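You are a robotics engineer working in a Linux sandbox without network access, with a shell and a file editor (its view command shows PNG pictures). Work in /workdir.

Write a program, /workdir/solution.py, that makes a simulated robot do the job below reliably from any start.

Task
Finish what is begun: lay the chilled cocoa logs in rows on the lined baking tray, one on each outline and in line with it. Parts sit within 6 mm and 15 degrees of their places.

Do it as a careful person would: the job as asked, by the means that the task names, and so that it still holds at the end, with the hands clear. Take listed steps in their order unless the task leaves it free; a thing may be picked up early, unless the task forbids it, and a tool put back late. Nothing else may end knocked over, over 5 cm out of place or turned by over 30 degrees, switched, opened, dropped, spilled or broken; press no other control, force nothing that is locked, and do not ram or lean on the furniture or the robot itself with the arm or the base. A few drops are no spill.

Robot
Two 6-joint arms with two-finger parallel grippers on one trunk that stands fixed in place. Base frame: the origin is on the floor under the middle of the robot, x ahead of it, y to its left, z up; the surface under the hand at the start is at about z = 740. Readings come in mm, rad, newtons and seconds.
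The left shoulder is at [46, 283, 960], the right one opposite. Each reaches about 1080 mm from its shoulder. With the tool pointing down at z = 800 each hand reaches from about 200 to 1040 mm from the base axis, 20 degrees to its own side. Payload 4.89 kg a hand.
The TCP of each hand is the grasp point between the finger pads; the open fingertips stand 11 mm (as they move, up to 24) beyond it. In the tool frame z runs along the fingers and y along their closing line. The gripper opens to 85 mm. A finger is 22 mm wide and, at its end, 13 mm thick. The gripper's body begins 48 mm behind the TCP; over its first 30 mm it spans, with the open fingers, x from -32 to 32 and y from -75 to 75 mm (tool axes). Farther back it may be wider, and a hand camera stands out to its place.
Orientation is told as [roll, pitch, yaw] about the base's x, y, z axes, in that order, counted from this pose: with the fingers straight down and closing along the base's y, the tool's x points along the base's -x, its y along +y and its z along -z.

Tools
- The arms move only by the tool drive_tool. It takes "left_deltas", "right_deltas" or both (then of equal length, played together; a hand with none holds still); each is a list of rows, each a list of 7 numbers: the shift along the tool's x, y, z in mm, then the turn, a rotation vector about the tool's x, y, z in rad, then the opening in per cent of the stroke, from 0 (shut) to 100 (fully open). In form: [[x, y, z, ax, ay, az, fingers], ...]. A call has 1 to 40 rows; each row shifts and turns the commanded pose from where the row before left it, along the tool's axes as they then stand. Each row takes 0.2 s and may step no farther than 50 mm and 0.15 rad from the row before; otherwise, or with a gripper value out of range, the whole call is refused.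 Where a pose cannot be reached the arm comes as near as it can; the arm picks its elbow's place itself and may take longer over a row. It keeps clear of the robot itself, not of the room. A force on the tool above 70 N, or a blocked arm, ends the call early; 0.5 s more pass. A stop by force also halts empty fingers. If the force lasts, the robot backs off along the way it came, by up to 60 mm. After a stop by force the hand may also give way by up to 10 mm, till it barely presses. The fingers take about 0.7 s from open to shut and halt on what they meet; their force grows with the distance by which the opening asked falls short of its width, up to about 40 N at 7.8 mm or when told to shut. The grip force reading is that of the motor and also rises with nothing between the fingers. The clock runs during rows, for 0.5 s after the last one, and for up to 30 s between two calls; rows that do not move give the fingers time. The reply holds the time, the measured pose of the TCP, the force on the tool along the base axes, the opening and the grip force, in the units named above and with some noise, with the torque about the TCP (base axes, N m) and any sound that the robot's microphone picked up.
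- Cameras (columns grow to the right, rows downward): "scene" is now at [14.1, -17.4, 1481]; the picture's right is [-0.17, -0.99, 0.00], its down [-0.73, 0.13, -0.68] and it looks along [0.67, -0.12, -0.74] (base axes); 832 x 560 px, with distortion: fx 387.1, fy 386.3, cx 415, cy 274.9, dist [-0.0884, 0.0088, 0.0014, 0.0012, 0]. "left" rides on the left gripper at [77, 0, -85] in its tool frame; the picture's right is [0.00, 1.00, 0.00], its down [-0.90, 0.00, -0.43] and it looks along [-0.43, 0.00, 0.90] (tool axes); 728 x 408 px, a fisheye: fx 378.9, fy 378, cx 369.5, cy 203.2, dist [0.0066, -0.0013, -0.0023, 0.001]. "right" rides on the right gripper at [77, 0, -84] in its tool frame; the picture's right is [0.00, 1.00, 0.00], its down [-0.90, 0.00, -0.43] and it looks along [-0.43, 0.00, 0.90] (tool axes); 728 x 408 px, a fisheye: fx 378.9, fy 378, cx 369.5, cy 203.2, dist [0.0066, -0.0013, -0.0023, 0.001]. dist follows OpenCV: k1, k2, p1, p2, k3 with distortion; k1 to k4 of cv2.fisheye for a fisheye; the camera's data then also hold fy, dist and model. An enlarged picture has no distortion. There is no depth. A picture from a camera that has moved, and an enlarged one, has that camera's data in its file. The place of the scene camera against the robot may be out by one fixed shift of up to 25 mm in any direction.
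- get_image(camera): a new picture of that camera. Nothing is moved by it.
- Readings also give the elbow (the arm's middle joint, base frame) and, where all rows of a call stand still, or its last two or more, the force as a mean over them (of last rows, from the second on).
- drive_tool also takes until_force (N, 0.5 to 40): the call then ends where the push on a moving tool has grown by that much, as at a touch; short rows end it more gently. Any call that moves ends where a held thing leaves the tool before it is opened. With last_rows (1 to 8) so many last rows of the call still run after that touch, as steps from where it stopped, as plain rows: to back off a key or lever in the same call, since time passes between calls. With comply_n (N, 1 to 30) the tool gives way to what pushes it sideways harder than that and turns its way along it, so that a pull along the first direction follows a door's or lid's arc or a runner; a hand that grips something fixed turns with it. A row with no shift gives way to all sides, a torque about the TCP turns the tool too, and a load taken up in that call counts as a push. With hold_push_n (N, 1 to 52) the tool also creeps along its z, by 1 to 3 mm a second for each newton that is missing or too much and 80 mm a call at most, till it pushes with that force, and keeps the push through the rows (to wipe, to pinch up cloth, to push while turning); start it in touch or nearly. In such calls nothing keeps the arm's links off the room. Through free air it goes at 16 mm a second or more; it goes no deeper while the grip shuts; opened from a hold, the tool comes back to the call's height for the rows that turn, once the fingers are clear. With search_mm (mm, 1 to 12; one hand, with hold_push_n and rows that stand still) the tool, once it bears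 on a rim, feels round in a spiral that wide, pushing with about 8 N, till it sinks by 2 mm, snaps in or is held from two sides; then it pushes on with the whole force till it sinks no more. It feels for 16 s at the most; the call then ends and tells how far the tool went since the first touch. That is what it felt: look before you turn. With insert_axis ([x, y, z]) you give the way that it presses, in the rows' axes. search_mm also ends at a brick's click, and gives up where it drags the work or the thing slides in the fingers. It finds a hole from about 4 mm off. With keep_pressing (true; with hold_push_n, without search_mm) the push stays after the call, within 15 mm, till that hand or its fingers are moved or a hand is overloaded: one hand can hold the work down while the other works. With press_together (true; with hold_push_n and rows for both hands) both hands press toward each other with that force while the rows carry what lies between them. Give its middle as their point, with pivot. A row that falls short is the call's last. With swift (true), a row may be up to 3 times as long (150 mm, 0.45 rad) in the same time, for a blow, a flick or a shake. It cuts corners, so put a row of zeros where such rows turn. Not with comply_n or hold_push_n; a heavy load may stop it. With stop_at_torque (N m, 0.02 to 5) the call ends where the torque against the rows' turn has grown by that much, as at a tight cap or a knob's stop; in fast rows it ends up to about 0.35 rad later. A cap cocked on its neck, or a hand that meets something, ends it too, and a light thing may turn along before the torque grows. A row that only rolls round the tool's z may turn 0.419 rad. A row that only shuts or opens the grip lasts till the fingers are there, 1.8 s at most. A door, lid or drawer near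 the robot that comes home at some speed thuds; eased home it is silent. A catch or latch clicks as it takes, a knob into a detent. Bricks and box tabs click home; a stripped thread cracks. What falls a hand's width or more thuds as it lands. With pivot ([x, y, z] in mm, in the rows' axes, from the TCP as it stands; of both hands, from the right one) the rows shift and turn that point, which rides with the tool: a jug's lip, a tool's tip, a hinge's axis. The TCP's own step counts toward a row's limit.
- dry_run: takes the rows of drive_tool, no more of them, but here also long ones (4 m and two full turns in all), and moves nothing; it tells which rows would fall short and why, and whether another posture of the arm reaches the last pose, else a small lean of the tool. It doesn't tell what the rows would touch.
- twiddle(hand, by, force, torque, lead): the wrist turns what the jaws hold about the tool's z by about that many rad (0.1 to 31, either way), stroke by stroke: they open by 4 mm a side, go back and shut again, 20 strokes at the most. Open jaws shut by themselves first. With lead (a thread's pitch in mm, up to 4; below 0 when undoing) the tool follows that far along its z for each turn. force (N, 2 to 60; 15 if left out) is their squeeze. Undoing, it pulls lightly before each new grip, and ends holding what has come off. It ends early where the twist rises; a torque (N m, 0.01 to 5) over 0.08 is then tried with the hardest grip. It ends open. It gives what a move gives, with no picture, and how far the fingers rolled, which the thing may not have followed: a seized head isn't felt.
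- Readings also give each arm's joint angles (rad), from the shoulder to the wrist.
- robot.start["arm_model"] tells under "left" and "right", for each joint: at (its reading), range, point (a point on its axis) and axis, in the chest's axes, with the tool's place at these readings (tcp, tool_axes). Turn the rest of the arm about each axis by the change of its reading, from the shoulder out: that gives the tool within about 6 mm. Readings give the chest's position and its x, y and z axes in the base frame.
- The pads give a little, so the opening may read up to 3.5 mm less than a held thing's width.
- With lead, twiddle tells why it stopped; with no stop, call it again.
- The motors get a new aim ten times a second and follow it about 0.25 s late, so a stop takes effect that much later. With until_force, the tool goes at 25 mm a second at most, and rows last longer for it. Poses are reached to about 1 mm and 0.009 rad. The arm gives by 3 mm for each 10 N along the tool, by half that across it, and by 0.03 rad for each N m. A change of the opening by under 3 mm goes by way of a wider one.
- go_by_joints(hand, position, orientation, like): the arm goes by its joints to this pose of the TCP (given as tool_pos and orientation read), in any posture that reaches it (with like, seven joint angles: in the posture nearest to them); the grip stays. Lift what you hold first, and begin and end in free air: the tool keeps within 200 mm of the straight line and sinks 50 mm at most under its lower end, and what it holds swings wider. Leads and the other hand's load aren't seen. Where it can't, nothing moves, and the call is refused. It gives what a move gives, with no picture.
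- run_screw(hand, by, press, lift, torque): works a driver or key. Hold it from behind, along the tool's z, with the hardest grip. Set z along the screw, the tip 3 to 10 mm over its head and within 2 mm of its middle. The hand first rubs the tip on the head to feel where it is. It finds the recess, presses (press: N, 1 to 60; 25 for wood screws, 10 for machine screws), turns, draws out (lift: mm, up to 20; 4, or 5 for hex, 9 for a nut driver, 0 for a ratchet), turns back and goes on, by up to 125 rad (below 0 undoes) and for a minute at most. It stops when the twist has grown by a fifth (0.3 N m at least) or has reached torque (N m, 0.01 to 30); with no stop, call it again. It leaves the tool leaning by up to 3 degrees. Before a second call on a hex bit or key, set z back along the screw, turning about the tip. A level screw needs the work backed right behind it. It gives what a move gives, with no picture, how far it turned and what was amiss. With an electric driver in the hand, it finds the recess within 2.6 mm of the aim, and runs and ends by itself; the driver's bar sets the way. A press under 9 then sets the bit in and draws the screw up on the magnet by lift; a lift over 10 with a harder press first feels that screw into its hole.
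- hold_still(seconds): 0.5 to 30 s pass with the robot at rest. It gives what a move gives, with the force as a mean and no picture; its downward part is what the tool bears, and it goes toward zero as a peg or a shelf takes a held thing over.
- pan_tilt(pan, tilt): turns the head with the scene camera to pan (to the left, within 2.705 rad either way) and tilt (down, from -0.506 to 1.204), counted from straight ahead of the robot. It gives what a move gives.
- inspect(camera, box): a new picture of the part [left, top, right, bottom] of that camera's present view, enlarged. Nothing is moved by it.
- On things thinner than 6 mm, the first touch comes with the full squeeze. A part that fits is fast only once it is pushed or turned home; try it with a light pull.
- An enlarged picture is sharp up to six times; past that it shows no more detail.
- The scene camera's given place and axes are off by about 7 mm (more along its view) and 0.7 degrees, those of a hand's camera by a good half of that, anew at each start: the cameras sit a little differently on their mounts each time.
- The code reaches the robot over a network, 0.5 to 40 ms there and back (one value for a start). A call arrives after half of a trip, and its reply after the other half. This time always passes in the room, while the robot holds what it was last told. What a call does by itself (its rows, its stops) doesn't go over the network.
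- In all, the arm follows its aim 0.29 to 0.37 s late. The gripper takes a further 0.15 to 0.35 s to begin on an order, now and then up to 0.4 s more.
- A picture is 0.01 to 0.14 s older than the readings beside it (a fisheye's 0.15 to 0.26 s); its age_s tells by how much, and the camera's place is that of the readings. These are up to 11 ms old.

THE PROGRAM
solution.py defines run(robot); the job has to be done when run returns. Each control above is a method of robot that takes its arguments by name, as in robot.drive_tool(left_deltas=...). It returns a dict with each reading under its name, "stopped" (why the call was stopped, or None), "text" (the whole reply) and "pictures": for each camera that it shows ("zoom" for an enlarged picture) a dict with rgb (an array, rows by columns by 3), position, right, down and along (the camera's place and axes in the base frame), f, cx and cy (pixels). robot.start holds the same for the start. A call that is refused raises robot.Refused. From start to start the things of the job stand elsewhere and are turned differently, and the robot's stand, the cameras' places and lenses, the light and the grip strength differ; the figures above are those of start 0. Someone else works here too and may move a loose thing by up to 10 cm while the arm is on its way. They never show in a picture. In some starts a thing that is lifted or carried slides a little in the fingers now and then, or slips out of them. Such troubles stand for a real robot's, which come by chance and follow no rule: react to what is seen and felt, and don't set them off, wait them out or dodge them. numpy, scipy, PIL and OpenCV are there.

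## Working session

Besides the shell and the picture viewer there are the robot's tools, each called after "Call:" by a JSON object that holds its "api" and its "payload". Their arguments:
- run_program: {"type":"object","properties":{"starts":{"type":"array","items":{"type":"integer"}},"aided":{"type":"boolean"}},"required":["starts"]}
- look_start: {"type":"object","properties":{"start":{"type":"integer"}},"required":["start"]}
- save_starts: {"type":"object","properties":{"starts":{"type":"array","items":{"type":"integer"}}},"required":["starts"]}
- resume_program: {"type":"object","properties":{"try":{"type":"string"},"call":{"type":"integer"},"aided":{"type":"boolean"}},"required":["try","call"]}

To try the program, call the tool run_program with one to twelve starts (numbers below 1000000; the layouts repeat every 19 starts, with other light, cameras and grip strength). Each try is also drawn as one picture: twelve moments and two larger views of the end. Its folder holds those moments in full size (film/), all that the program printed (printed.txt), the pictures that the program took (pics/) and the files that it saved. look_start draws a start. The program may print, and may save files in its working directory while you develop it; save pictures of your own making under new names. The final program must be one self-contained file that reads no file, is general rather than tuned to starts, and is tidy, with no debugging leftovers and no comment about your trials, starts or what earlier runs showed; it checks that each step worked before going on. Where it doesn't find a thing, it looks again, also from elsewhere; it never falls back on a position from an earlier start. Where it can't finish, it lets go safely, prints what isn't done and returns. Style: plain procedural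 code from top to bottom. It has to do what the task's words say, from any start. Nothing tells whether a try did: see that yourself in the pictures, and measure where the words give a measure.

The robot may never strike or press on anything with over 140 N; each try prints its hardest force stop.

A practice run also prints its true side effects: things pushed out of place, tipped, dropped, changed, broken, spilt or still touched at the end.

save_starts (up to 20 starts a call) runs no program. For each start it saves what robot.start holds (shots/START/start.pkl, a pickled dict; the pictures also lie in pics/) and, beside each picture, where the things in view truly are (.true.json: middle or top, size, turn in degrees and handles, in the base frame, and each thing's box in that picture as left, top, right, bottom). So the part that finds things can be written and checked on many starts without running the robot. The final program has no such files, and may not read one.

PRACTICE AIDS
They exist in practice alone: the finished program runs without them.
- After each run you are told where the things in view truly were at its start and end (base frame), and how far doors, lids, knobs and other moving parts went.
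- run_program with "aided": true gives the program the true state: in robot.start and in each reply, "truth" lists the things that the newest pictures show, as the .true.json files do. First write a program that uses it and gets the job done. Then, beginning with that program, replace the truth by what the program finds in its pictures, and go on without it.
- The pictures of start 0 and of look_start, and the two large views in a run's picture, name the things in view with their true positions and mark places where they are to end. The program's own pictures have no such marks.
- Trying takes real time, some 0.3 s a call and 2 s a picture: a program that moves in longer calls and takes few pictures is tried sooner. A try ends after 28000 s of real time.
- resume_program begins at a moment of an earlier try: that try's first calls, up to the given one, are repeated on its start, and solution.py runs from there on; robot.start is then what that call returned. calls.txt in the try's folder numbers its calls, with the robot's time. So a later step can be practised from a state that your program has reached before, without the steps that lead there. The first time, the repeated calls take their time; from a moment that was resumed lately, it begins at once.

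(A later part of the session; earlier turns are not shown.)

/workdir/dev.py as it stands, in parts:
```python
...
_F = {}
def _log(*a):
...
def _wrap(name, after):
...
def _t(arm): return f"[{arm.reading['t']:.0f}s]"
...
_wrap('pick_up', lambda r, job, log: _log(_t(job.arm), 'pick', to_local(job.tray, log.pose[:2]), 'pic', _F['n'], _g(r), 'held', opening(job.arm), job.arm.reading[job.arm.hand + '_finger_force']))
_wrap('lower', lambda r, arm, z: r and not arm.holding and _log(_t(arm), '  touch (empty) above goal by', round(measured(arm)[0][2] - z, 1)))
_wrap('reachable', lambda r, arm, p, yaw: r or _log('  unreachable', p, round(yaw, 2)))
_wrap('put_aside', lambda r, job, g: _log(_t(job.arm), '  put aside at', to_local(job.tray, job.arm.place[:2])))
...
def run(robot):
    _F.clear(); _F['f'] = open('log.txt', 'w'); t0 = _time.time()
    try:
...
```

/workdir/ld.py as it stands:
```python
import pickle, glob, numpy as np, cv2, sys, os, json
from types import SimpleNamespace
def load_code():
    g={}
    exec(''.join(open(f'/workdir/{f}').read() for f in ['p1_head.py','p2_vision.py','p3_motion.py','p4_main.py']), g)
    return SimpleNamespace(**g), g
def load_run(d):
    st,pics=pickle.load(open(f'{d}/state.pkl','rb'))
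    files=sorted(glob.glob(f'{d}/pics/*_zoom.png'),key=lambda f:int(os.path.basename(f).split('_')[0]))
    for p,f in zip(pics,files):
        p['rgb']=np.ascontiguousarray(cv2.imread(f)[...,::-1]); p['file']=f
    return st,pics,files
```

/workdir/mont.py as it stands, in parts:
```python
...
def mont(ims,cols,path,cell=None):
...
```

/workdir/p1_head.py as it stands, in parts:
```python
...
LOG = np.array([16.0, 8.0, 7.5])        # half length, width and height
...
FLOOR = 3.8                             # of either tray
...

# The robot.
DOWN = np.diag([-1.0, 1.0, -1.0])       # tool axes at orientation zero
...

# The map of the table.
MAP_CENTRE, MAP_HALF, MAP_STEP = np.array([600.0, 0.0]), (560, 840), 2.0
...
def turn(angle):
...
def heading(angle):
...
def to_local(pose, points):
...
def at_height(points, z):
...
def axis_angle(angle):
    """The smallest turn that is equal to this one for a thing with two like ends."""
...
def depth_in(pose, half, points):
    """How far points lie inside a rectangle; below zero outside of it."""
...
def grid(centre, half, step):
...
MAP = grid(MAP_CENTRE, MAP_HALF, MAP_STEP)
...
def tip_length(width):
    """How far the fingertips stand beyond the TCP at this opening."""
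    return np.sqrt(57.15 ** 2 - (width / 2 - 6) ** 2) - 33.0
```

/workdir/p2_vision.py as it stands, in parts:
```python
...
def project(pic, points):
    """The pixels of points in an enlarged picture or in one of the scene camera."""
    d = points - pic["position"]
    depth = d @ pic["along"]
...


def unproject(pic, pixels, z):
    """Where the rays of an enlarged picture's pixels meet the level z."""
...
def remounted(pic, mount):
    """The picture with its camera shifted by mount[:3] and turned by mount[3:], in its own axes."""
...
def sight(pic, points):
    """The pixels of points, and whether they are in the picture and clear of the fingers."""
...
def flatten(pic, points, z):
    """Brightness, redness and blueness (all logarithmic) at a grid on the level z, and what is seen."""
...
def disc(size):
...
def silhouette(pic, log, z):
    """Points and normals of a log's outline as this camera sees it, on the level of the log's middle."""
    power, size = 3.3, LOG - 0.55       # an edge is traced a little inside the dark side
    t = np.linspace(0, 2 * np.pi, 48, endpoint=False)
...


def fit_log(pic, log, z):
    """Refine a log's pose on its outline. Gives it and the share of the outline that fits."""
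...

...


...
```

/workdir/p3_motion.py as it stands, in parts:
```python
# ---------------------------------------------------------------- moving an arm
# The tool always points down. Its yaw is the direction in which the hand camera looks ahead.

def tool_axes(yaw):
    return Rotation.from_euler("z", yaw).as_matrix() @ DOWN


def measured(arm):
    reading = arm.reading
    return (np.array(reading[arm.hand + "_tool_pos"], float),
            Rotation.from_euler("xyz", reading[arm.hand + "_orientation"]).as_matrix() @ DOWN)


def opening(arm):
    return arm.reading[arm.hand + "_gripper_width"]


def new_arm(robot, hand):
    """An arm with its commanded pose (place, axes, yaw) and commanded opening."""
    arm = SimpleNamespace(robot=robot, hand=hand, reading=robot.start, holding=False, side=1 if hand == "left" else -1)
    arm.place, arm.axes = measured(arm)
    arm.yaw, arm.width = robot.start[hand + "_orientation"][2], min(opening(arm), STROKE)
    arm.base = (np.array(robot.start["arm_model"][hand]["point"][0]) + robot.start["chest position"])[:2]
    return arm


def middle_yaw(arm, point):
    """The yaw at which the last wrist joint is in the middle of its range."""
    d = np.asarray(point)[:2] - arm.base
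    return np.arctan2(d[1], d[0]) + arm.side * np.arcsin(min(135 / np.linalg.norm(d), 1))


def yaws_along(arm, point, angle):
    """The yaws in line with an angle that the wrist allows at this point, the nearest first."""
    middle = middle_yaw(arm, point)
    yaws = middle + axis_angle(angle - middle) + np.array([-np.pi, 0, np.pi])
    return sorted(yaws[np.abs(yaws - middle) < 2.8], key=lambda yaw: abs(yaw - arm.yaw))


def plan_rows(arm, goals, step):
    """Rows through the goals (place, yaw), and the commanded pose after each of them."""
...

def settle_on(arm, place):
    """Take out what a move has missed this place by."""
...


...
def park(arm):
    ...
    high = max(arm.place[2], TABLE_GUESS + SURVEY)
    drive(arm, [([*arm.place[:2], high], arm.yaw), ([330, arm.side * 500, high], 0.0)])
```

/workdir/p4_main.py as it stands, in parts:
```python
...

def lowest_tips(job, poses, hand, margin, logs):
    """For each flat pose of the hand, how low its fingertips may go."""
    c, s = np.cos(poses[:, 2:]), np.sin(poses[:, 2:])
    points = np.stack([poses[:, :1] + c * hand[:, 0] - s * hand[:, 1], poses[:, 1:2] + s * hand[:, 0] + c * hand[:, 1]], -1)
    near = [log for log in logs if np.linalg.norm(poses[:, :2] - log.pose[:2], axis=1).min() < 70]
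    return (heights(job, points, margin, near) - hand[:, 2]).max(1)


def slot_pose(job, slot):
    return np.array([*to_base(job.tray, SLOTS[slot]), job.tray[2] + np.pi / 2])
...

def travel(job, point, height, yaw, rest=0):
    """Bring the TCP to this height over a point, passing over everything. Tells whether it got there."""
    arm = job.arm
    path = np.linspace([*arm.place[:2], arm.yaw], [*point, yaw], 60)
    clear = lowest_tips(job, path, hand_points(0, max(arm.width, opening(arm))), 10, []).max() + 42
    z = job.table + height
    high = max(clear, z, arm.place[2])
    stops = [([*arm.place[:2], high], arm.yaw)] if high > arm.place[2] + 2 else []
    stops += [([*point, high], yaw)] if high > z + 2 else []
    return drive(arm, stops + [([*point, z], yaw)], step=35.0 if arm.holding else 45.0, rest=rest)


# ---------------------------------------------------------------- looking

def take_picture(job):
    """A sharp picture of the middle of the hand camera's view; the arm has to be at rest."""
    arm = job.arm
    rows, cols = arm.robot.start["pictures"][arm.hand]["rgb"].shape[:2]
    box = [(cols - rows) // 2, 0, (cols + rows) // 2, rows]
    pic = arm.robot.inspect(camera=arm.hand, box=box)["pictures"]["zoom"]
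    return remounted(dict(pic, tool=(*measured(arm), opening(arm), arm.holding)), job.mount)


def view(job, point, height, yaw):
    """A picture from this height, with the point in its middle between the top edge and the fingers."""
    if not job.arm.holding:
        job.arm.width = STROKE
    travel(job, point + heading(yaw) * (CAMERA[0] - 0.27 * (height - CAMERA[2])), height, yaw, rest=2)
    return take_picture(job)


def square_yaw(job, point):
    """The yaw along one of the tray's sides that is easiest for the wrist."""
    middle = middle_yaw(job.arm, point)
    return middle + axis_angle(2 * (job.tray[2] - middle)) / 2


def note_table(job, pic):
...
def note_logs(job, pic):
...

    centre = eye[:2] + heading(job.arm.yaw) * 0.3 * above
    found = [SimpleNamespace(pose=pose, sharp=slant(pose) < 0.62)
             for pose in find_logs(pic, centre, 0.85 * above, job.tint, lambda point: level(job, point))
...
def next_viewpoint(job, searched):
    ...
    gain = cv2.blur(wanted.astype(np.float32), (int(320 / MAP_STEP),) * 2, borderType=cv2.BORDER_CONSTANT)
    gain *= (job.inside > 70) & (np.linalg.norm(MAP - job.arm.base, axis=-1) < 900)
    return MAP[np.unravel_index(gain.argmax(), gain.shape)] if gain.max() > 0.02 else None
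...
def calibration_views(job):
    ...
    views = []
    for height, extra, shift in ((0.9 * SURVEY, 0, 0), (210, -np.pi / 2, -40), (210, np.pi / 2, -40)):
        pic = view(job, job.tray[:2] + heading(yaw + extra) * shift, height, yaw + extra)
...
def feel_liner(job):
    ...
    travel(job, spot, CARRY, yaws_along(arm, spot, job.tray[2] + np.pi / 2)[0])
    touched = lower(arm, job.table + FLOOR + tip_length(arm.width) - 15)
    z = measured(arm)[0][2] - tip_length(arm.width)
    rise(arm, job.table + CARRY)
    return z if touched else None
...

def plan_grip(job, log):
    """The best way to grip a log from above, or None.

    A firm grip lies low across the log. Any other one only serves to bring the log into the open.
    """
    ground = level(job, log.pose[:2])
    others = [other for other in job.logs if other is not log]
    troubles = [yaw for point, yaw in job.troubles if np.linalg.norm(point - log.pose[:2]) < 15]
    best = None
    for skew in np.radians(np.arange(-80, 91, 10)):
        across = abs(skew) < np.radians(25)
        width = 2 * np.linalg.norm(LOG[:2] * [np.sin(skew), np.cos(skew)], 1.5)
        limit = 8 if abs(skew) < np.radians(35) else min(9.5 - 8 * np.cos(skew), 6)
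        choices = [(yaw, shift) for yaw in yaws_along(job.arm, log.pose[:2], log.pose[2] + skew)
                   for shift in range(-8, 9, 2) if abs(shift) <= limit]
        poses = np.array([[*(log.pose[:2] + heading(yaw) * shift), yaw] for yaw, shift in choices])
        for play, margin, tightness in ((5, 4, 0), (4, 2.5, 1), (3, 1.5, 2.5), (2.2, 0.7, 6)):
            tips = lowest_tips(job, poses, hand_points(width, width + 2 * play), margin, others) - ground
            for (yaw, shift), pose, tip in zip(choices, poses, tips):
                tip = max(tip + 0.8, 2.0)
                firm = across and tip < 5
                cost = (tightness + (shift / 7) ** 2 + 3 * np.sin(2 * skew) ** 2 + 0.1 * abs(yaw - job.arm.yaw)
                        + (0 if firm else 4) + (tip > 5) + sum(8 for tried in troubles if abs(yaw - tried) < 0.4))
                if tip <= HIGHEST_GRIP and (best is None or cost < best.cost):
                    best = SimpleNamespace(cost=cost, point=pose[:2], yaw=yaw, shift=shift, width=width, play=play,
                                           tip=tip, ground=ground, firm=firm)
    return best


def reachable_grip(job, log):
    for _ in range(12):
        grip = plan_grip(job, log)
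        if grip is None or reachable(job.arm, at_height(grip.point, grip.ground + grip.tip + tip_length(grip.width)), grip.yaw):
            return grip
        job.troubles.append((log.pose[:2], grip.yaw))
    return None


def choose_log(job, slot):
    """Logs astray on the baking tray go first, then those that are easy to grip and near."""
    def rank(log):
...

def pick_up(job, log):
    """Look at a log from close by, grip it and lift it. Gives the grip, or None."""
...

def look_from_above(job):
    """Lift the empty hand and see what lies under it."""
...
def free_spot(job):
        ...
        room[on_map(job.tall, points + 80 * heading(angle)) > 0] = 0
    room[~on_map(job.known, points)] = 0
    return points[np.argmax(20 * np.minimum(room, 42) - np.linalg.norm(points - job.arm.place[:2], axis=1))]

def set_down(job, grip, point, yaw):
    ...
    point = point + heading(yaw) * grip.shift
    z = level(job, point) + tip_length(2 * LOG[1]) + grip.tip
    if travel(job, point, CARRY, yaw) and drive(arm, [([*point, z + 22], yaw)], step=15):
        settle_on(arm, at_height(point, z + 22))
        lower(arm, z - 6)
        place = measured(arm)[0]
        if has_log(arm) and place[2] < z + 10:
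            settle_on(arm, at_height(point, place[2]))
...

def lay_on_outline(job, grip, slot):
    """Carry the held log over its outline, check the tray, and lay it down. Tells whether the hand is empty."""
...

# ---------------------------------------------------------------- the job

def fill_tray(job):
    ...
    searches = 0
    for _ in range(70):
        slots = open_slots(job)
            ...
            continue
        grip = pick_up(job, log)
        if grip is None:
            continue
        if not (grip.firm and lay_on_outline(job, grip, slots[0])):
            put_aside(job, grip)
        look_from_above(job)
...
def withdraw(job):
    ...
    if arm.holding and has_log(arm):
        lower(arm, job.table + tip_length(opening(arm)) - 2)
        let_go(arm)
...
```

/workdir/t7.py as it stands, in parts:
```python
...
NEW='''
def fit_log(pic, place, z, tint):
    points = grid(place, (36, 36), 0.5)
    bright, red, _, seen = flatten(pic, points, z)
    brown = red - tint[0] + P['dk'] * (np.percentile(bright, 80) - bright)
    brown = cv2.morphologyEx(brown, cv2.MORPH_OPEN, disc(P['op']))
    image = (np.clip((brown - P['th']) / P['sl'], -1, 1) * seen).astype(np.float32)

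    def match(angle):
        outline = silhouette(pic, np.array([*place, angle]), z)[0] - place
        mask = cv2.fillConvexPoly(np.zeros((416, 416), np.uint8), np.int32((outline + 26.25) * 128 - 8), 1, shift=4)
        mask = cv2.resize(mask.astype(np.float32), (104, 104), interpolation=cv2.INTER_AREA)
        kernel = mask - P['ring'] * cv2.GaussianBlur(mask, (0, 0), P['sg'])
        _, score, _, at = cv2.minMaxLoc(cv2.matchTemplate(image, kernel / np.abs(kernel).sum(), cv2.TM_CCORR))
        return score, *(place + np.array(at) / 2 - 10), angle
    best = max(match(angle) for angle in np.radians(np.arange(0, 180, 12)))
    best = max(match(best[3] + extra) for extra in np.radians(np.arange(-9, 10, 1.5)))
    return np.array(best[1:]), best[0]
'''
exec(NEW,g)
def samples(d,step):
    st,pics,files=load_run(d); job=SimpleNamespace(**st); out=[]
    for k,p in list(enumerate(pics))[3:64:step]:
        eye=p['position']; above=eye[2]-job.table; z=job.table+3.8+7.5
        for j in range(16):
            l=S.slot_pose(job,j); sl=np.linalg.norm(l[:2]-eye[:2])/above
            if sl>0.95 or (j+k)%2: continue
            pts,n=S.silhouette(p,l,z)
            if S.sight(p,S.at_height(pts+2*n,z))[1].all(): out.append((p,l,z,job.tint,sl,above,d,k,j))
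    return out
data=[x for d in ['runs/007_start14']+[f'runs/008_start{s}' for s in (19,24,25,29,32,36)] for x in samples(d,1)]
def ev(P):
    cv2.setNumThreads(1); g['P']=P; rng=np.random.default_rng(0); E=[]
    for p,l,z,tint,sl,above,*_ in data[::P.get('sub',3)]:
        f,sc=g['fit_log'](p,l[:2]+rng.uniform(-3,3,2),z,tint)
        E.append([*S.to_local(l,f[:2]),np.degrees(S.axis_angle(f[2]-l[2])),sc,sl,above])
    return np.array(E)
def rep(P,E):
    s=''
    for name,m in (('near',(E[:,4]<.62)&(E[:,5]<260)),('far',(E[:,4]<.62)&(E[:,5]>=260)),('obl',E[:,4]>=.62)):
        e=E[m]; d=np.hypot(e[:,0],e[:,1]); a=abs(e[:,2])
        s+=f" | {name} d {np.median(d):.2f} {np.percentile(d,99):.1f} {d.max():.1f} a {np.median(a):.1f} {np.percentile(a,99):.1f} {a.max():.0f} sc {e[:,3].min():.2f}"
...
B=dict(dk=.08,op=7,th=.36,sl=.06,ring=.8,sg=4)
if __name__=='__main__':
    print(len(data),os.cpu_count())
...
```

```bash
cd /workdir; python3 - <<'EOF'
s=open('p2_vision.py').read()
a=s.index('def fit_log(')
s=s[:a]+'''def fit_log(pic, place, z, tint):
    """The pose of a log within 10 mm of this place, and how well its shape fits there (1 at best)."""
    bright, red, _, seen = flatten(pic, grid(place, (34, 34), 0.5), z)
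    brown = red - tint[0] + 0.06 * (np.percentile(bright, 80) - bright)
    brown = cv2.morphologyEx(brown, cv2.MORPH_OPEN, disc(7))        # without the printed lines
    image = (np.clip((brown - 0.345) / 0.09, -1, 1) * seen).astype(np.float32)

    def match(angle):
        outline = silhouette(pic, np.array([*place, angle]), z)[0] - place
        mask = cv2.fillConvexPoly(np.zeros((96, 96), np.uint8), np.int32((outline + 24) * 32), 255, cv2.LINE_AA, 4)
        kernel = mask - 0.65 * cv2.blur(mask.astype(np.float32), (15, 15))
        _, score, _, at = cv2.minMaxLoc(cv2.matchTemplate(image, kernel / np.abs(kernel).sum(), cv2.TM_CCORR))
        return score, *(place + np.array(at) / 2 - 10), angle

    best = max(match(angle) for angle in np.radians(np.arange(0, 180, 18)))
    for step in np.radians([9, 4.5, 2.2, 1.1]):
        best = max(best, match(best[3] - step), match(best[3] + step))
    return np.array(best[1:]), best[0]


def find_logs(pic, centre, half, tint, level):
    """The poses of the logs in a square of the table; level gives the height of the ground at a point."""
    points = grid(centre, (half, half), 1.0)
    bright, red, _, seen = flatten(pic, points, level(centre) + LOG[2])
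    brown = opened(seen & (red - tint[0] > 0.27) & (darkness(bright, 41) > 0.4), 7)
    count, labels, stats, _ = cv2.connectedComponentsWithStats(brown)
    logs = []
    for label in range(1, count):
        left, top, width, height, _ = stats[label]
        window = np.s_[top:top + height, left:left + width]
        blob = (labels[window] == label).astype(np.uint8)
        while 200 < blob.sum() < 3000:      # logs that touch share a blob
            soft = cv2.GaussianBlur(blob.astype(np.float32), (0, 0), 6, borderType=cv2.BORDER_CONSTANT) * blob
            place = points[window][np.unravel_index(soft.argmax(), soft.shape)]
            log, score = fit_log(pic, place, level(place) + LOG[2], tint)
            if score < MIN_SCORE or depth_in(log, LOG[:2] + 2, place) < 0:
                break
            logs.append(log); SCORES.append(score)
            blob = opened(blob & (depth_in(log, LOG[:2] + 2, points[window]) < 0), 7)
    return logs


'''
s=s.replace("power, size = 3.3, LOG - 0.55       # an edge is traced a little inside the dark side","power, size = 3.3, LOG - 0.6        # a log shows a little smaller than it is")
open('p2_vision.py','w').write(s)
EOF
cat > t8.py <<'EOF'
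import sys,time; sys.path.insert(0,'/workdir')
from ld import *; from mont import mont
from multiprocessing import Pool
S,g=load_code(); g['MIN_SCORE']=0.2
np.set_printoptions(precision=2,suppress=True,linewidth=200)
def ev(d):
    cv2.setNumThreads(1)
    st,pics,files=load_run(d); job=SimpleNamespace(**st); out=[]; t=time.time()
    for k,p in list(enumerate(pics))[3:64]:
        eye=p['position']; above=eye[2]-job.table
        dd=p['along'][:2]/np.linalg.norm(p['along'][:2]); g['SCORES']=[]
        logs=S.find_logs(p,eye[:2]+dd*0.3*above,0.85*above,job.tint,lambda q:S.level(job,q))
        for l,sc in zip(logs,g['SCORES']):
            z=S.level(job,l[:2])+7.5; sl=np.linalg.norm(l[:2]-eye[:2])/above
            pts,n=S.silhouette(p,l,z)
            if sl>0.95 or not S.sight(p,S.at_height(pts+2*n,z))[1].all() or S.on_map(job.inside,l[:2])<-15 or S.on_map(job.tall,l[:2])>=30: continue
            q=S.to_local(job.tray,l[:2]); j=np.linalg.norm(S.SLOTS-q,axis=1).argmin(); sp=S.slot_pose(job,j)
            px=S.project(p,S.at_height(pts,z)); c=px.mean(0); R=np.abs(px-c).max()*1.8
            M=np.array([[50/R,0,50-c[0]*50/R],[0,50/R,50-c[1]*50/R]]); im=cv2.warpAffine(p['rgb'],M,(100,100),flags=cv2.INTER_CUBIC)
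            cv2.polylines(im,[np.int32((px@M[:,:2].T+M[:,2])*8)],True,(0,255,0),1,cv2.LINE_AA,3)
            out.append(dict(d=d,k=k+1,sc=sc,sl=sl,above=above,q=q,j=j,e=l[:2]-sp[:2],a=np.degrees(S.axis_angle(l[2]-sp[2])),im=im))
    print(d,len(out),time.time()-t)
    return out
if __name__=='__main__':
    with Pool(2) as pool: R=sum(pool.map(ev,['runs/007_start14']+[f'runs/008_start{s}' for s in (19,24,25,29,32,36)],1),[])
    pickle.dump(R,open('/tmp/R.pkl','wb'))
    L=[r for r in R if r['j']<16 and np.linalg.norm(r['e'])<12]
    for name,f in (('near',lambda r:r['sl']<.62 and r['above']<260),('far',lambda r:r['sl']<.62 and r['above']>=260),('obl',lambda r:r['sl']>=.62)):
        e=np.array([[*r['e'],r['a'],r['sc']] for r in L if f(r)]); d=np.hypot(e[:,0],e[:,1])
        print(name,len(e),'mean',e.mean(0),'d',np.percentile(d,[50,99,100]),'a',np.percentile(abs(e[:,2]),[50,99,100]),'sc',np.percentile(e[:,3],[0,1,50]))
    R.sort(key=lambda r:r['sc']); ims=[]
    for r in R[:96]:
        im=r['im'].copy(); cv2.putText(im,f"{r['sc']:.2f} {r['d'][-2:]}:{r['k']}",(1,10),0,.38,(255,255,0)); ims.append(im)
    mont(ims,16,'/tmp/a.png')
EOF
python3 t8.py
```

```text
runs/007_start14 308 48.31163763999939
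runs/008_start25 145 25.236573219299316
runs/008_start32 257 47.51401233673096
near 171 mean [ 0.42 -0.04 -0.55  0.83] d [0.68 1.84 2.21] a [1.02 3.41 3.57] sc [0.64 0.73 0.84]
far 365 mean [ 0.2  -0.08 -0.56  0.82] d [0.6  2.26 2.76] a [1.08 3.45 3.61] sc [0.6  0.63 0.83]
obl 140 mean [ 0.06 -0.32 -0.73  0.81] d [0.76 2.04 2.14] a [1.22 5.38 7.85] sc [0.6  0.61 0.83]
```

View /tmp/a.png

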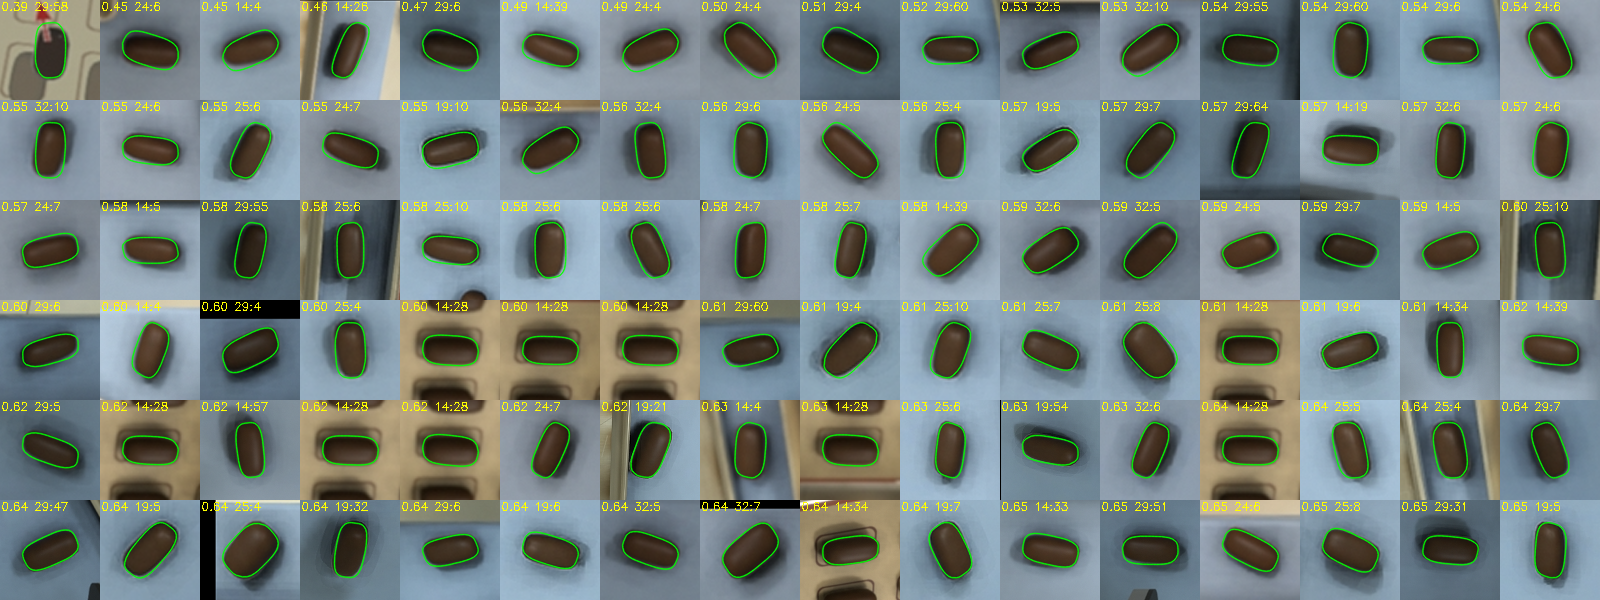

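```bash
cd /workdir; sed -i 's|image = (np.clip((brown - 0.345) / 0.09, -1, 1) \* seen).astype(np.float32)|image = (np.clip((brown - 0.3 - 0.2 * np.median(brown)) / 0.09, -1, 1) * seen).astype(np.float32)|' p2_vision.py
python3 - <<'EOF'
import sys,time; sys.path.insert(0,'/workdir')
from ld import *; from mont import mont
S,g=load_code(); g['MIN_SCORE']=0.2
np.set_printoptions(precision=2,suppress=True,linewidth=200)
c=[]
for a in np.arange(0,3.1,.2):
    o=S.silhouette(dict(position=np.array([0,0,900.])),np.array([0,0,a]),750)[0]
    m=cv2.fillConvexPoly(np.zeros((96,96),np.uint8),np.int32((o+24)*32),255,cv2.LINE_AA,4); M=cv2.moments(m)
    c.append([M['m10']/M['m00']/2-24,M['m01']/M['m00']/2-24,M['m00']/255/4,cv2.contourArea(np.float32(o))])
print(np.mean(c,0))
ims=[]
for s,ks in ((25,(21,23,24,26)),(36,(60,61,70,100)),(24,(27,30,33,37))):
  st,pics,files=load_run(f'/workdir/runs/008_start{s}')
  job=SimpleNamespace(**st)
  for k in ks:
    p=pics[k-1]; eye=p['position']; above=eye[2]-job.table
    d=p['along'][:2]/np.linalg.norm(p['along'][:2]); g['SCORES']=[]
    logs=S.find_logs(p,eye[:2]+d*0.3*above,0.85*above,job.tint,lambda q:S.level(job,q))
    im=p['rgb'].copy()
    for l in logs:
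        z=S.level(job,l[:2])+7.5
        pts,_=S.silhouette(p,l,z); px=S.project(p,S.at_height(pts,z))
        cv2.polylines(im,[np.int32(px*8)],True,(0,255,0),1,cv2.LINE_AA,3)
    cv2.putText(im,f'{s}:{k} {np.round(job.tint,2)}',(5,590),0,1,(255,255,0),2)
    ims.append(im[:600])
mont(ims,4,'/tmp/a.png',460)
EOF
```

```text
[ -0.01  -0.01 434.85 408.88]
```

View /tmp/a.png

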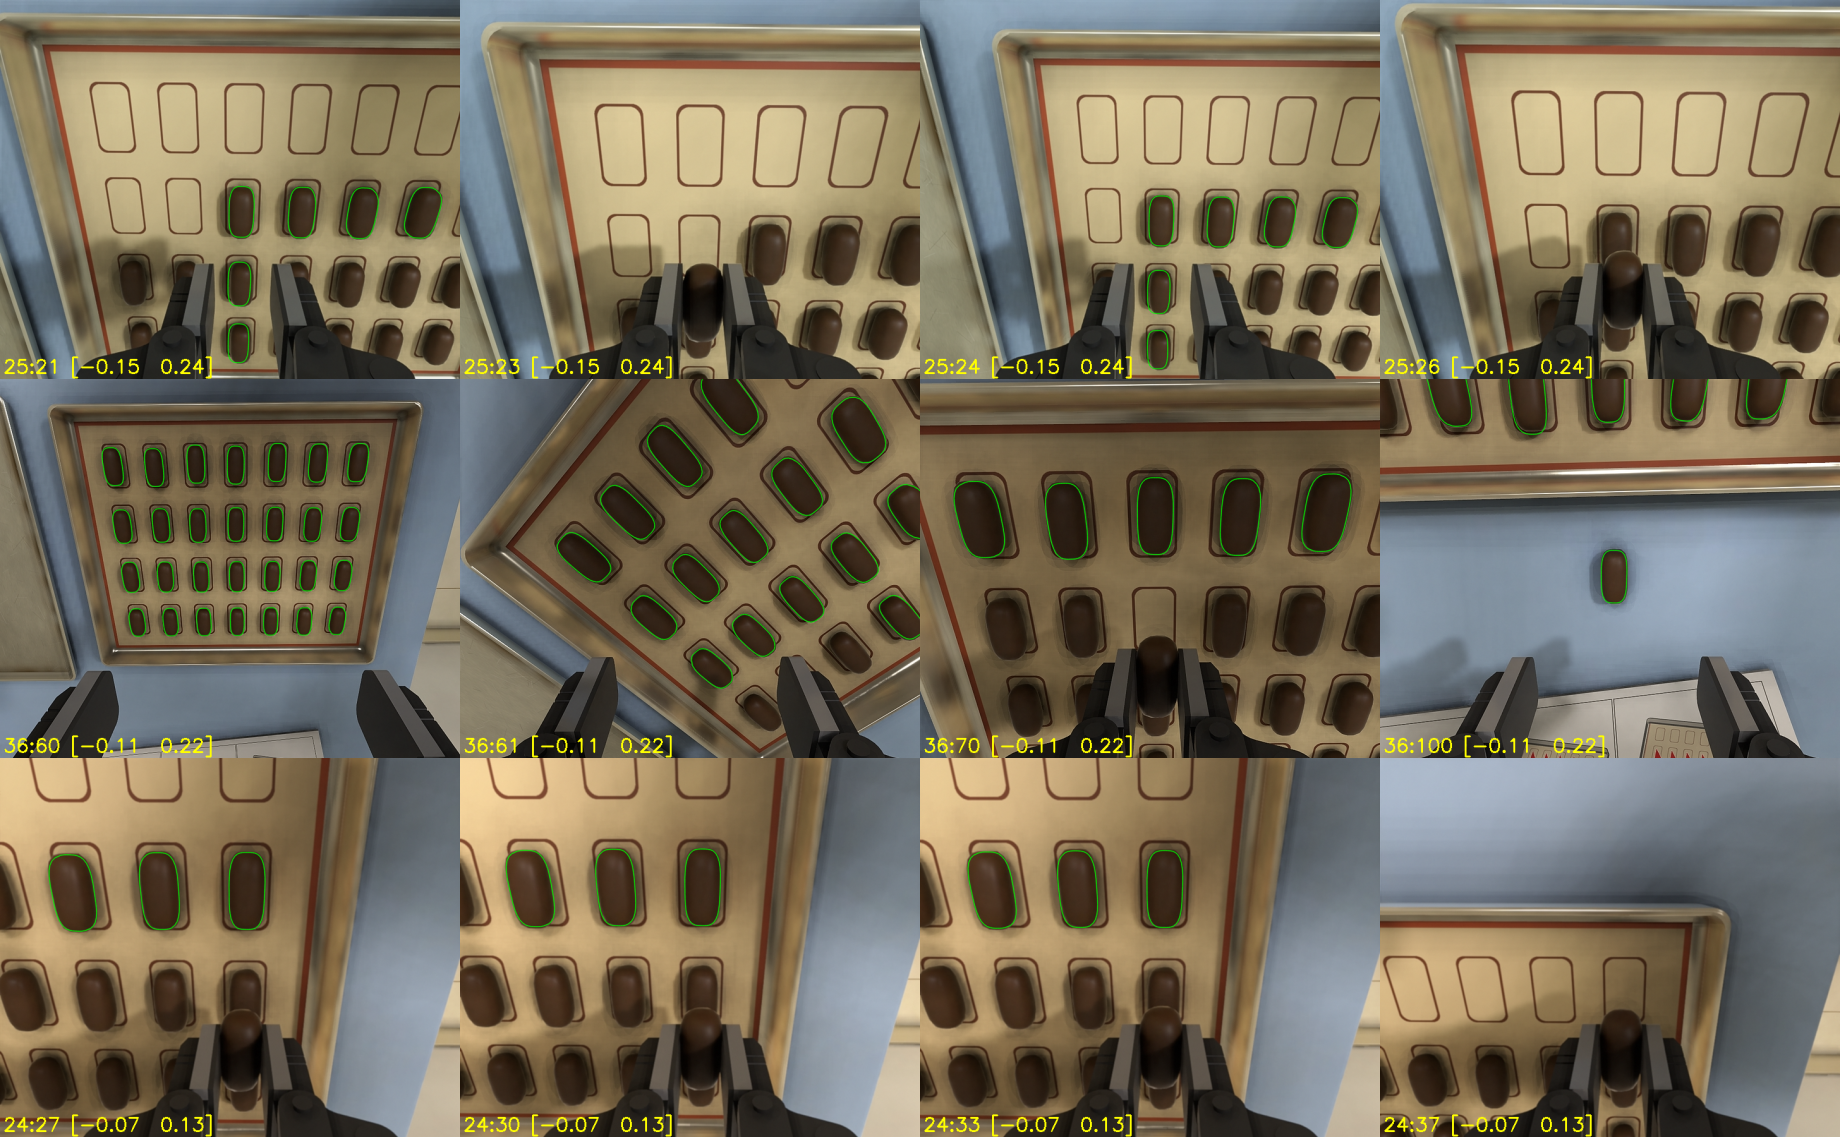

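```bash
cd /workdir; cp -r p1_head.py p2_vision.py p3_motion.py p4_main.py /tmp/ ; python3 - <<'EOF'
h=open('p1_head.py').read()
a=h.index('# The robot.'); b=h.index('# The map of the table.')
h=h[:a]+'''# The robot. The place of a hand is the point between its shut fingertips.
DOWN = np.diag([-1.0, 1.0, -1.0])       # tool axes at orientation zero
TIP = 24.1                              # from the TCP to the shut fingertips
CAMERA_BACK, CAMERA_UP = 77.0, 109.0    # from the shut fingertips to the hand camera
STROKE = 85.0
ARM, WRIST = 805.0, (100.0, 127.0, 266.0)   # usable length of the two long links; offsets out, aside and down
NEAREST = 312.0                         # nearer to the arm's first axis an upright hand would meet the robot
TABLE_GUESS = 740.0
CARRY, HOVER, SURVEY = 48.0, 86.0, 336.0    # heights of the hand
HIGHEST_GRIP = 9.4                      # fingertips above a log's foot at which it can still be lifted

'''+h[b:]
h=h.replace('''    """How far the fingertips stand beyond the TCP at this opening."""
    return np.sqrt(57.15 ** 2 - (width / 2 - 6) ** 2) - 33.0''','''    """How far the fingertips stand beyond the TCP at this opening."""
    return TIP - 57.15 + np.sqrt(57.15 ** 2 - (width / 2 - 6) ** 2)''')
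open('p1_head.py','w').write(h)

v=open('p2_vision.py').read()
v=v.replace('score < MIN_SCORE','score < 0.42').replace('logs.append(log); SCORES.append(score)','logs.append(log)')
open('p2_vision.py','w').write(v)

m=open('p3_motion.py').read()
a=m.index('def settle_on(')
m='''# ---------------------------------------------------------------- moving an arm
# A hand's yaw is the direction in which its camera looks ahead. The fingers point down,
# and lean only where the place is too near or too far for that.

def tool_pose(arm):
    reading = arm.reading
    return (np.array(reading[arm.hand + "_tool_pos"], float),
            Rotation.from_euler("xyz", reading[arm.hand + "_orientation"]).as_matrix() @ DOWN)


def measured(arm):
    tcp, axes = tool_pose(arm)
    return tcp + TIP * axes[:, 2]


def opening(arm):
    return arm.reading[arm.hand + "_gripper_width"]


def upright_point(arm, places):
    """The nearest points at which the hand reaches the height of these places without leaning."""
    d = places[..., :2] - arm.base[:2]
    distance = np.linalg.norm(d, axis=-1, keepdims=True)
    farthest = np.hypot(np.sqrt(ARM ** 2 - (places[..., 2:] + WRIST[2] - arm.base[2]) ** 2) + WRIST[0], WRIST[1])
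    return arm.base[:2] + d / distance * np.clip(distance, NEAREST, farthest)


def lean(arm, places):
    """The rotation vectors by which the hand has to lean to reach these places."""
    beyond = (places[..., :2] - upright_point(arm, places)) / 250
    beyond /= np.maximum(np.linalg.norm(beyond, axis=-1, keepdims=True) / 0.65, 1)
    return at_height(beyond @ turn(np.pi / 2), 0)


def hand_axes(arm, places, yaws):
    """The hand's directions ahead, sideways and up, as the columns of matrices."""
    return (Rotation.from_rotvec(lean(arm, places)) * Rotation.from_rotvec(np.multiply.outer(yaws, [0, 0, 1]))).as_matrix()


def middle_yaw(arm, point):
    """The yaw at which the last wrist joint is in the middle of its range."""
    d = point[:2] - arm.base[:2]
    return np.arctan2(d[1], d[0]) + arm.side * np.arcsin(WRIST[1] / max(np.linalg.norm(d), NEAREST))


def yaws_along(arm, point, angle):
    """The yaws in line with an angle that the wrist allows at this point, the nearest first."""
    middle = middle_yaw(arm, point)
    yaws = middle + axis_angle(angle - middle) + np.array([-np.pi, 0, np.pi])
    return sorted(yaws[np.abs(yaws - middle) < 2.75], key=lambda yaw: abs(yaw - arm.yaw))


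def take_over(arm):
    """Make the measured pose the commanded one, as the robot does after a stop."""
    arm.place, arm.axes = measured(arm), tool_pose(arm)[1]
    m, middle = arm.axes @ DOWN, middle_yaw(arm, arm.place)
    arm.yaw = middle + 2 * axis_angle((np.arctan2(m[1, 0] - m[0, 1], m[0, 0] + m[1, 1]) - middle) / 2)


def new_arm(robot, hand):
    """An arm with its commanded pose (place, axes, yaw) and its commanded opening (width)."""
    arm = SimpleNamespace(robot=robot, hand=hand, side=1 if hand == "left" else -1, reading=robot.start, holding=False,
                          base=np.add(robot.start["arm_model"][hand]["point"][0], robot.start["chest position"]))
    arm.width = min(opening(arm), STROKE)
    take_over(arm)
    return arm


def plan_rows(arm, goals, step):
    """Rows along straight lines through the goals (place, yaw), and the commanded pose after each row."""
    line = [np.array([*arm.place, arm.yaw])]
    for place, yaw in goals:
        count = int(max(np.linalg.norm(place - line[-1][:3]) / step, abs(yaw - line[-1][3]) / 0.145)) + 1
        line += list(np.linspace(line[-1], [*place, yaw], count + 1)[1:])
    tcp, axes = arm.place - TIP * arm.axes[:, 2], arm.axes
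    rows, poses = [], []
    for goal in line[1:]:
        goal_axes = hand_axes(arm, goal[:3], goal[3]) @ DOWN
        spin = Rotation.from_matrix(axes.T @ goal_axes).as_rotvec()
        count = int(np.linalg.norm(spin) / 0.149) + 1
        shift = (goal[:3] - TIP * goal_axes[:, 2] - tcp) / count
        for _ in range(count):
            rows.append([*(axes.T @ shift).tolist(), *(spin / count).tolist(), float(100 * arm.width / STROKE)])
            tcp, axes = tcp + shift, axes @ Rotation.from_rotvec(spin / count).as_matrix()
            poses.append((tcp + TIP * axes[:, 2], axes, goal[3]))
    return rows, poses


def reachable(arm, place, yaw):
    rows, _ = plan_rows(arm, [(at_height(place[:2], arm.place[2]), yaw), (place, yaw)], 150)
    return len(rows) > 40 or "would fall short" not in arm.robot.dry_run(**{arm.hand + "_deltas": rows})["text"]


def drive(arm, goals, step=45.0, rest=0, **guard):
    """Drive through the goals and rest for some rows. Tells whether the move ran to its end."""
    rows, poses = plan_rows(arm, goals, step)
    rows += [[0.0] * 6 + [float(100 * arm.width / STROKE)]] * rest
    poses += [poses[-1] if poses else (arm.place, arm.axes, arm.yaw)] * rest
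    for first in range(0, len(rows), 40):
        arm.reading = arm.robot.drive_tool(**{arm.hand + "_deltas": rows[first:first + 40]}, **guard)
        start, stop = arm.place, arm.reading["stopped"]
        arm.place, arm.axes, arm.yaw = poses[:first + 40][-1]
        if stop and "on the row's line" in stop and guard:
            line = (arm.place - start) / np.linalg.norm(arm.place - start)
            arm.place = start + line * (line @ (measured(arm) - start))
            return False
        if stop or np.linalg.norm(measured(arm) - arm.place) > 10:
            take_over(arm)
            return False
    return True


def set_fingers(arm, width):
    if abs(width - arm.width) >= 3:     # a smaller change would go by way of a wider opening
        arm.width = width
        drive(arm, [], rest=1)


'''+m[a:]
m=m.replace('measured(arm)[0]','measured(arm)')
m=m.replace('''drive(arm, [([*arm.place[:2], high], arm.yaw), ([330, arm.side * 500, high], 0.0)])''','''drive(arm, [(at_height(arm.place[:2], high), arm.yaw), (np.array([380, arm.side * 510, high]), 0.0)])''')
open('p3_motion.py','w').write(m)

s=open('p4_main.py').read()
def rep(a,b):
    global s
    assert s.count(a)==1,(s.count(a),a)
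    s=s.replace(a,b)
def between(a,b,new):
    global s
    i=s.index(a); j=s.index(b,i); s=s[:i]+new+s[j:]
between('def lowest_tips(','def slot_pose(','''def lowest_tips(job, poses, hand, margin, logs):
    """For each flat pose of the hand, how low it may go."""
    points = hand @ hand_axes(job.arm, at_height(poses[:, :2], job.table), poses[:, 2]).transpose(0, 2, 1)
    near = [log for log in logs if np.linalg.norm(poses[:, :2] - log.pose[:2], axis=1).min() < 70]
    return (heights(job, poses[:, None, :2] + points[..., :2], margin, near) - points[..., 2]).max(1)


''')
between('def travel(','def square_yaw(','''def travel(job, point, height, yaw, rest=0):
    """Bring the hand to this height over a point, passing over everything. Tells whether it got there."""
    arm = job.arm
    path = np.linspace([*arm.place[:2], arm.yaw], [*point, yaw], 60)
    clear = lowest_tips(job, path, hand_points(0, max(arm.width, opening(arm))), 10, []).max() + 18
    z = job.table + height
    high = max(clear, z, arm.place[2])
    stops = [(at_height(arm.place[:2], high), arm.yaw)] if high > arm.place[2] + 2 else []
    stops += [(at_height(point, high), yaw)] if high > z + 2 else []
    return drive(arm, stops + [(at_height(point, z), yaw)], step=35.0 if arm.holding else 45.0, rest=rest)


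# ---------------------------------------------------------------- looking

def take_picture(job):
    """A sharp picture of the middle of the hand camera's view; the arm has to be at rest."""
    arm = job.arm
    rows, cols = arm.robot.start["pictures"][arm.hand]["rgb"].shape[:2]
    box = [(cols - rows) // 2, 0, (cols + rows) // 2, rows]
    pic = arm.robot.inspect(camera=arm.hand, box=box)["pictures"]["zoom"]
    return remounted(dict(pic, tool=(*tool_pose(arm), opening(arm), arm.holding)), job.mount)


def aim_camera(job, point, height, yaw):
    """Hold the hand upright at this height, with the point in the camera's view clear of the fingers."""
    if not job.arm.holding:
        job.arm.width = STROKE
    place = at_height(point + heading(yaw) * (CAMERA_BACK - 0.27 * (height + CAMERA_UP)), job.table + height)
    travel(job, upright_point(job.arm, place), height, yaw, rest=2)


def view(job, point, height, yaw):
    aim_camera(job, point, height, yaw)
    return take_picture(job)


''')
rep('''    centre = eye[:2] + heading(job.arm.yaw) * 0.3 * above
''','''    centre = unproject(pic, np.array([[pic["cx"], pic["cy"] - 0.16 * pic["f"]]]), job.table)[0]
''')
rep("np.linalg.norm(MAP - job.arm.base, axis=-1) < 900","np.linalg.norm(MAP - job.arm.base[:2], axis=-1) < ARM + 50")
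rep('''    for height, extra, shift in ((0.9 * SURVEY, 0, 0), (210, -np.pi / 2, -40), (210, np.pi / 2, -40)):''','''    for height, extra, shift in ((300, 0, 0), (186, -np.pi / 2, -40), (186, np.pi / 2, -40)):''')
rep('''    touched = lower(arm, job.table + FLOOR + tip_length(arm.width) - 15)
    z = measured(arm)[0][2] - tip_length(arm.width)
''','''    touched = lower(arm, job.table + FLOOR - 15)
    z = measured(arm)[2]
''')
between('def plan_grip(','def choose_log(','''def plan_grip(job, log):
    """The best way to grip a log from above, or None.

    A firm grip lies low and upright across the log. Any other one only serves to bring the log into the open.
    """
    ground = level(job, log.pose[:2])
    tilt = lean(job.arm, at_height(log.pose[:2], ground))[:2]
    others = [other for other in job.logs if other is not log]
    troubles = [yaw for point, yaw in job.troubles if np.linalg.norm(point - log.pose[:2]) < 15]
    best = None
    for skew in np.radians(np.arange(-80, 91, 10)):
        across = abs(skew) < np.radians(25) and np.linalg.norm(tilt) < 0.06
        width = 2 * np.linalg.norm(LOG[:2] * [np.sin(skew), np.cos(skew)], 1.5)
        uneven = abs(tilt @ heading(log.pose[2] + skew)) * width / 2    # one finger of a leaning hand stands higher
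        limit = 8 if abs(skew) < np.radians(35) else min(9.5 - 8 * np.cos(skew), 6)
        choices = [(yaw, shift) for yaw in yaws_along(job.arm, log.pose[:2], log.pose[2] + skew)
                   for shift in range(-8, 9, 2) if abs(shift) <= limit]
        poses = np.array([[*(log.pose[:2] + heading(yaw) * shift), yaw] for yaw, shift in choices])
        for play, margin, tightness in ((5, 4, 0), (4, 2.5, 1), (3, 1.5, 2.5), (2.2, 0.7, 6)):
            tips = lowest_tips(job, poses, hand_points(width, width + 2 * play), margin, others) - ground
            for (yaw, shift), pose, tip in zip(choices, poses, tips):
                tip = max(tip + 0.8, 2.0)
                firm = across and tip < 5
                cost = (tightness + (shift / 7) ** 2 + 3 * np.sin(2 * skew) ** 2 + 0.1 * abs(yaw - job.arm.yaw)
                        + (0 if firm else 4) + max(tip + uneven - 5, 0) / 3
                        + sum(8 for tried in troubles if abs(yaw - tried) < 0.4))
                if tip + uneven <= HIGHEST_GRIP + 5 * np.linalg.norm(tilt) and (best is None or cost < best.cost):
                    best = SimpleNamespace(cost=cost, point=pose[:2], yaw=yaw, shift=shift, width=width, play=play,
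                                           tip=tip, ground=ground, firm=firm)
    return best


def reachable_grip(job, log):
    for _ in range(6):
        grip = plan_grip(job, log)
        if grip is None or reachable(job.arm, at_height(grip.point, grip.ground + grip.tip), grip.yaw):
            return grip
        job.troubles.append((log.pose[:2], grip.yaw))
    return None


''')
between('def pick_up(','def look_from_above(','''def look_closely(job, log):
    """Look at a log from close by. Gives it as it is seen now, or None."""
    arm, point = job.arm, log.pose[:2]
    if np.linalg.norm(lean(arm, at_height(point, job.table + HOVER))) > 0.1:
        aim_camera(job, point, 0.6 * SURVEY, yaws_along(arm, point, middle_yaw(arm, point) + np.pi / 2)[0])
    else:
        grip = reachable_grip(job, log)
        yaw = grip.yaw if grip else middle_yaw(arm, point)
        arm.width = 60.0
        travel(job, point + heading(yaw) * 10, HOVER, yaw, rest=2)
    if not look_here(job):
        return None
    near = [new for new in loose_logs(job) if new is not log and np.linalg.norm(new.pose[:2] - point) < 20]
    return min(near, key=lambda new: np.linalg.norm(new.pose[:2] - point), default=None)


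def pick_up(job, log):
    """Grip a log and lift it. Gives the grip, or None."""
    arm = job.arm
    grip = reachable_grip(job, log)
    if grip is None:
        return None
    above = at_height(grip.point, grip.ground + 29)
    arm.width = grip.width + 2 * grip.play
    if travel(job, grip.point, CARRY, grip.yaw) and drive(arm, [(above, grip.yaw)], step=15):
        settle_on(arm, above)
        touched = lower(arm, grip.ground + grip.tip)
        tip = measured(arm)[2] - grip.ground
        if tip < max(grip.tip, HIGHEST_GRIP) + 1:
            grip.tip = max(grip.tip, tip + 0.7) if touched else grip.tip
            settle_on(arm, at_height(grip.point, grip.ground + grip.tip))
            grip.tip = measured(arm)[2] - grip.ground
            if squeeze(arm, grip.width):
                rise(arm, job.table + CARRY)
                arm.holding = has_log(arm)
            else:
                set_fingers(arm, grip.width + 2 * grip.play)
    if arm.holding:
        job.logs = [other for other in job.logs if other is not log]
        grip.firm &= grip.tip < 6 and abs(opening(arm) - 2 * LOG[1]) < 1.8
        return grip
    job.troubles += [(log.pose[:2], grip.yaw + extra) for extra in (-np.pi, 0, np.pi)]
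    look_from_above(job)
    return None


''')
rep('''    room[~on_map(job.known, points)] = 0
''','''    room[~on_map(job.known, points) | lean(job.arm, at_height(points, job.table + HOVER)).any(1)] = 0
''')
rep('''    z = level(job, point) + tip_length(2 * LOG[1]) + grip.tip
    if travel(job, point, CARRY, yaw) and drive(arm, [([*point, z + 22], yaw)], step=15):
        settle_on(arm, at_height(point, z + 22))
        lower(arm, z - 6)
        place = measured(arm)[0]
''','''    z = level(job, point) + grip.tip
    above = at_height(point, z + 22)
    if travel(job, point, CARRY, yaw) and drive(arm, [(above, yaw)], step=15):
        settle_on(arm, above)
        lower(arm, z - 6)
        place = measured(arm)
''')
between('def lay_on_outline(','# ---------------------------------------------------------------- the job','''def lay_on_outline(job, grip):
    """Carry the held log to the next open outline, see that it is free, and lay it there.

    Tells whether the hand is empty afterwards.
    """
    arm = job.arm
    for _ in range(4):
        slot = min(open_slots(job), default=None)
        if slot is None:
            return False
        target = slot_pose(job, slot)
        yaw = next((yaw for yaw in yaws_along(arm, target[:2], target[2])
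                    if reachable(arm, at_height(target[:2], job.table + FLOOR), yaw)), None)
        if yaw is None:
            return False
        arrived = travel(job, target[:2] + heading(yaw) * 32, CARRY, yaw, rest=2)
        steady = arrived and has_log(arm) and look_here(job)
        if not has_log(arm):
            arm.holding = False
            return True
        if steady and slot == min(open_slots(job), default=None):
            target = slot_pose(job, slot)
            if any(np.linalg.norm(log.pose[:2] - target[:2]) < 27 for log in job.logs):
                return False
            return set_down(job, grip, target[:2], yaw + axis_angle(target[2] - yaw))
    return False


''')
rep('''        grip = pick_up(job, log)
        if grip is None:
            continue
        if not (grip.firm and lay_on_outline(job, grip, slots[0])):
''','''        seen = look_closely(job, log)
        grip = seen and pick_up(job, seen)
        if grip is None:
            job.failures.append(log.pose[:2])
            continue
        if not (grip.firm and lay_on_outline(job, grip)):
''')
rep("lower(arm, job.table + tip_length(opening(arm)) - 2)","lower(arm, job.table - 2)")
rep("for _ in range(70):","for _ in range(60):")
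open('p4_main.py','w').write(s)

d=open('dev.py').read()
d=d.replace('measured(arm)[0]','measured(arm)')
d=d.replace('''_wrap('lower',''','''_wrap('look_closely', lambda r, job, log: r is None and _log(_t(job.arm), 'look', to_local(job.tray, log.pose[:2]), 'nothing loose; pic', _F['n']))
_wrap('lower',''')
d=d.replace("_log('  unreachable', p, round(yaw, 2))","_log('  unreachable', p, round(yaw, 2))")
d=d.replace('''    _F.clear();''','''    _F.clear();''')
open('dev.py','w').write(d)
EOF
grep -n "measured(arm)\[0\]\|CAMERA\[\|tool_axes\|tip_length" p?_*.py; sh build.sh dev
python3 - <<'EOF'
import sys; sys.path.insert(0,'/workdir')
from ld import *
S,g=load_code()
np.set_printoptions(precision=2,suppress=True,linewidth=200)
st=pickle.load(open('/workdir/shots/10/start.pkl','rb'))
arm=S.new_arm(SimpleNamespace(start=st),'right'); print(arm.place,arm.yaw,arm.base)
for p in ([211,-348,742],[983,-191,742],[983,-191,1076],[500,0,742]):
    p=np.array(p,float); print(p,np.degrees(np.linalg.norm(S.lean(arm,p))),(S.hand_axes(arm,p,0.7)@S.DOWN)[:,2])
rows,poses=S.plan_rows(arm,[(np.array([211,-348,790.]),-2.0),(np.array([983,-191,790.]),1.0)],45)
r=np.array(rows); print(len(r),np.linalg.norm(r[:,:3],axis=1).max(),np.linalg.norm(r[:,3:6],axis=1).max(),poses[-1][0])
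stt,pics,_=load_run('/workdir/runs/008_start29'); job=SimpleNamespace(**stt); job.arm=arm; job.troubles=[]; job.tall=job.tall.astype(float)
for l in S.loose_logs(job): print(l.pose, S.plan_grip(job,l))
EOF
```

```text
p1_head.py:116:def tip_length(width):
p2_vision.py:40:        tip = tip_length(width) + 5
1175 solution.py
[ 529.5 -183.5  979.8] 1.3877787807814457e-16 [  60.  -420.1  960. ]
[ 211. -348.  742.] 33.155866149464124 [-0.49 -0.24 -0.84]
[ 983. -191.  742.] 8.836978165555667 [ 0.15  0.04 -0.99]
[ 983. -191. 1076.] 30.367718724652157 [ 0.49  0.12 -0.86]
[500.   0. 742.] 1.3027551975274565e-14 [ 0.  0. -1.]
46 37.51441144093342 0.1444483749804266 [ 983. -191.  790.]
[ 271.21 -386.5     2.89] namespace(cost=np.float64(5.3832870993845985), point=array([ 271.21, -386.5 ]), yaw=np.float64(-0.07441498552507064), shift=0, width=np.float64(17.886421012852185), play=5, tip=np.float64(7.266870292105568), ground=np.float64(740.1850970285464), firm=np.False_)
[ 327.43 -366.33    1.51] namespace(cost=np.float64(4.611191107335822), point=array([ 327.43, -366.33]), yaw=np.float64(1.5088590815170835), shift=0, width=np.float64(15.999999999999998), play=5, tip=np.float64(5.168060054175203), ground=np.float64(740.1850970285464), firm=np.False_)
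[ 210.17 -348.01    1.77] namespace(cost=np.float64(5.698292324497042), point=array([ 210.17, -348.01]), yaw=np.float64(0.3724255207565537), shift=0, width=np.float64(32.06145156755247), play=5, tip=np.float64(8.230400584601558), ground=np.float64(740.1850970285464), firm=np.False_)
```

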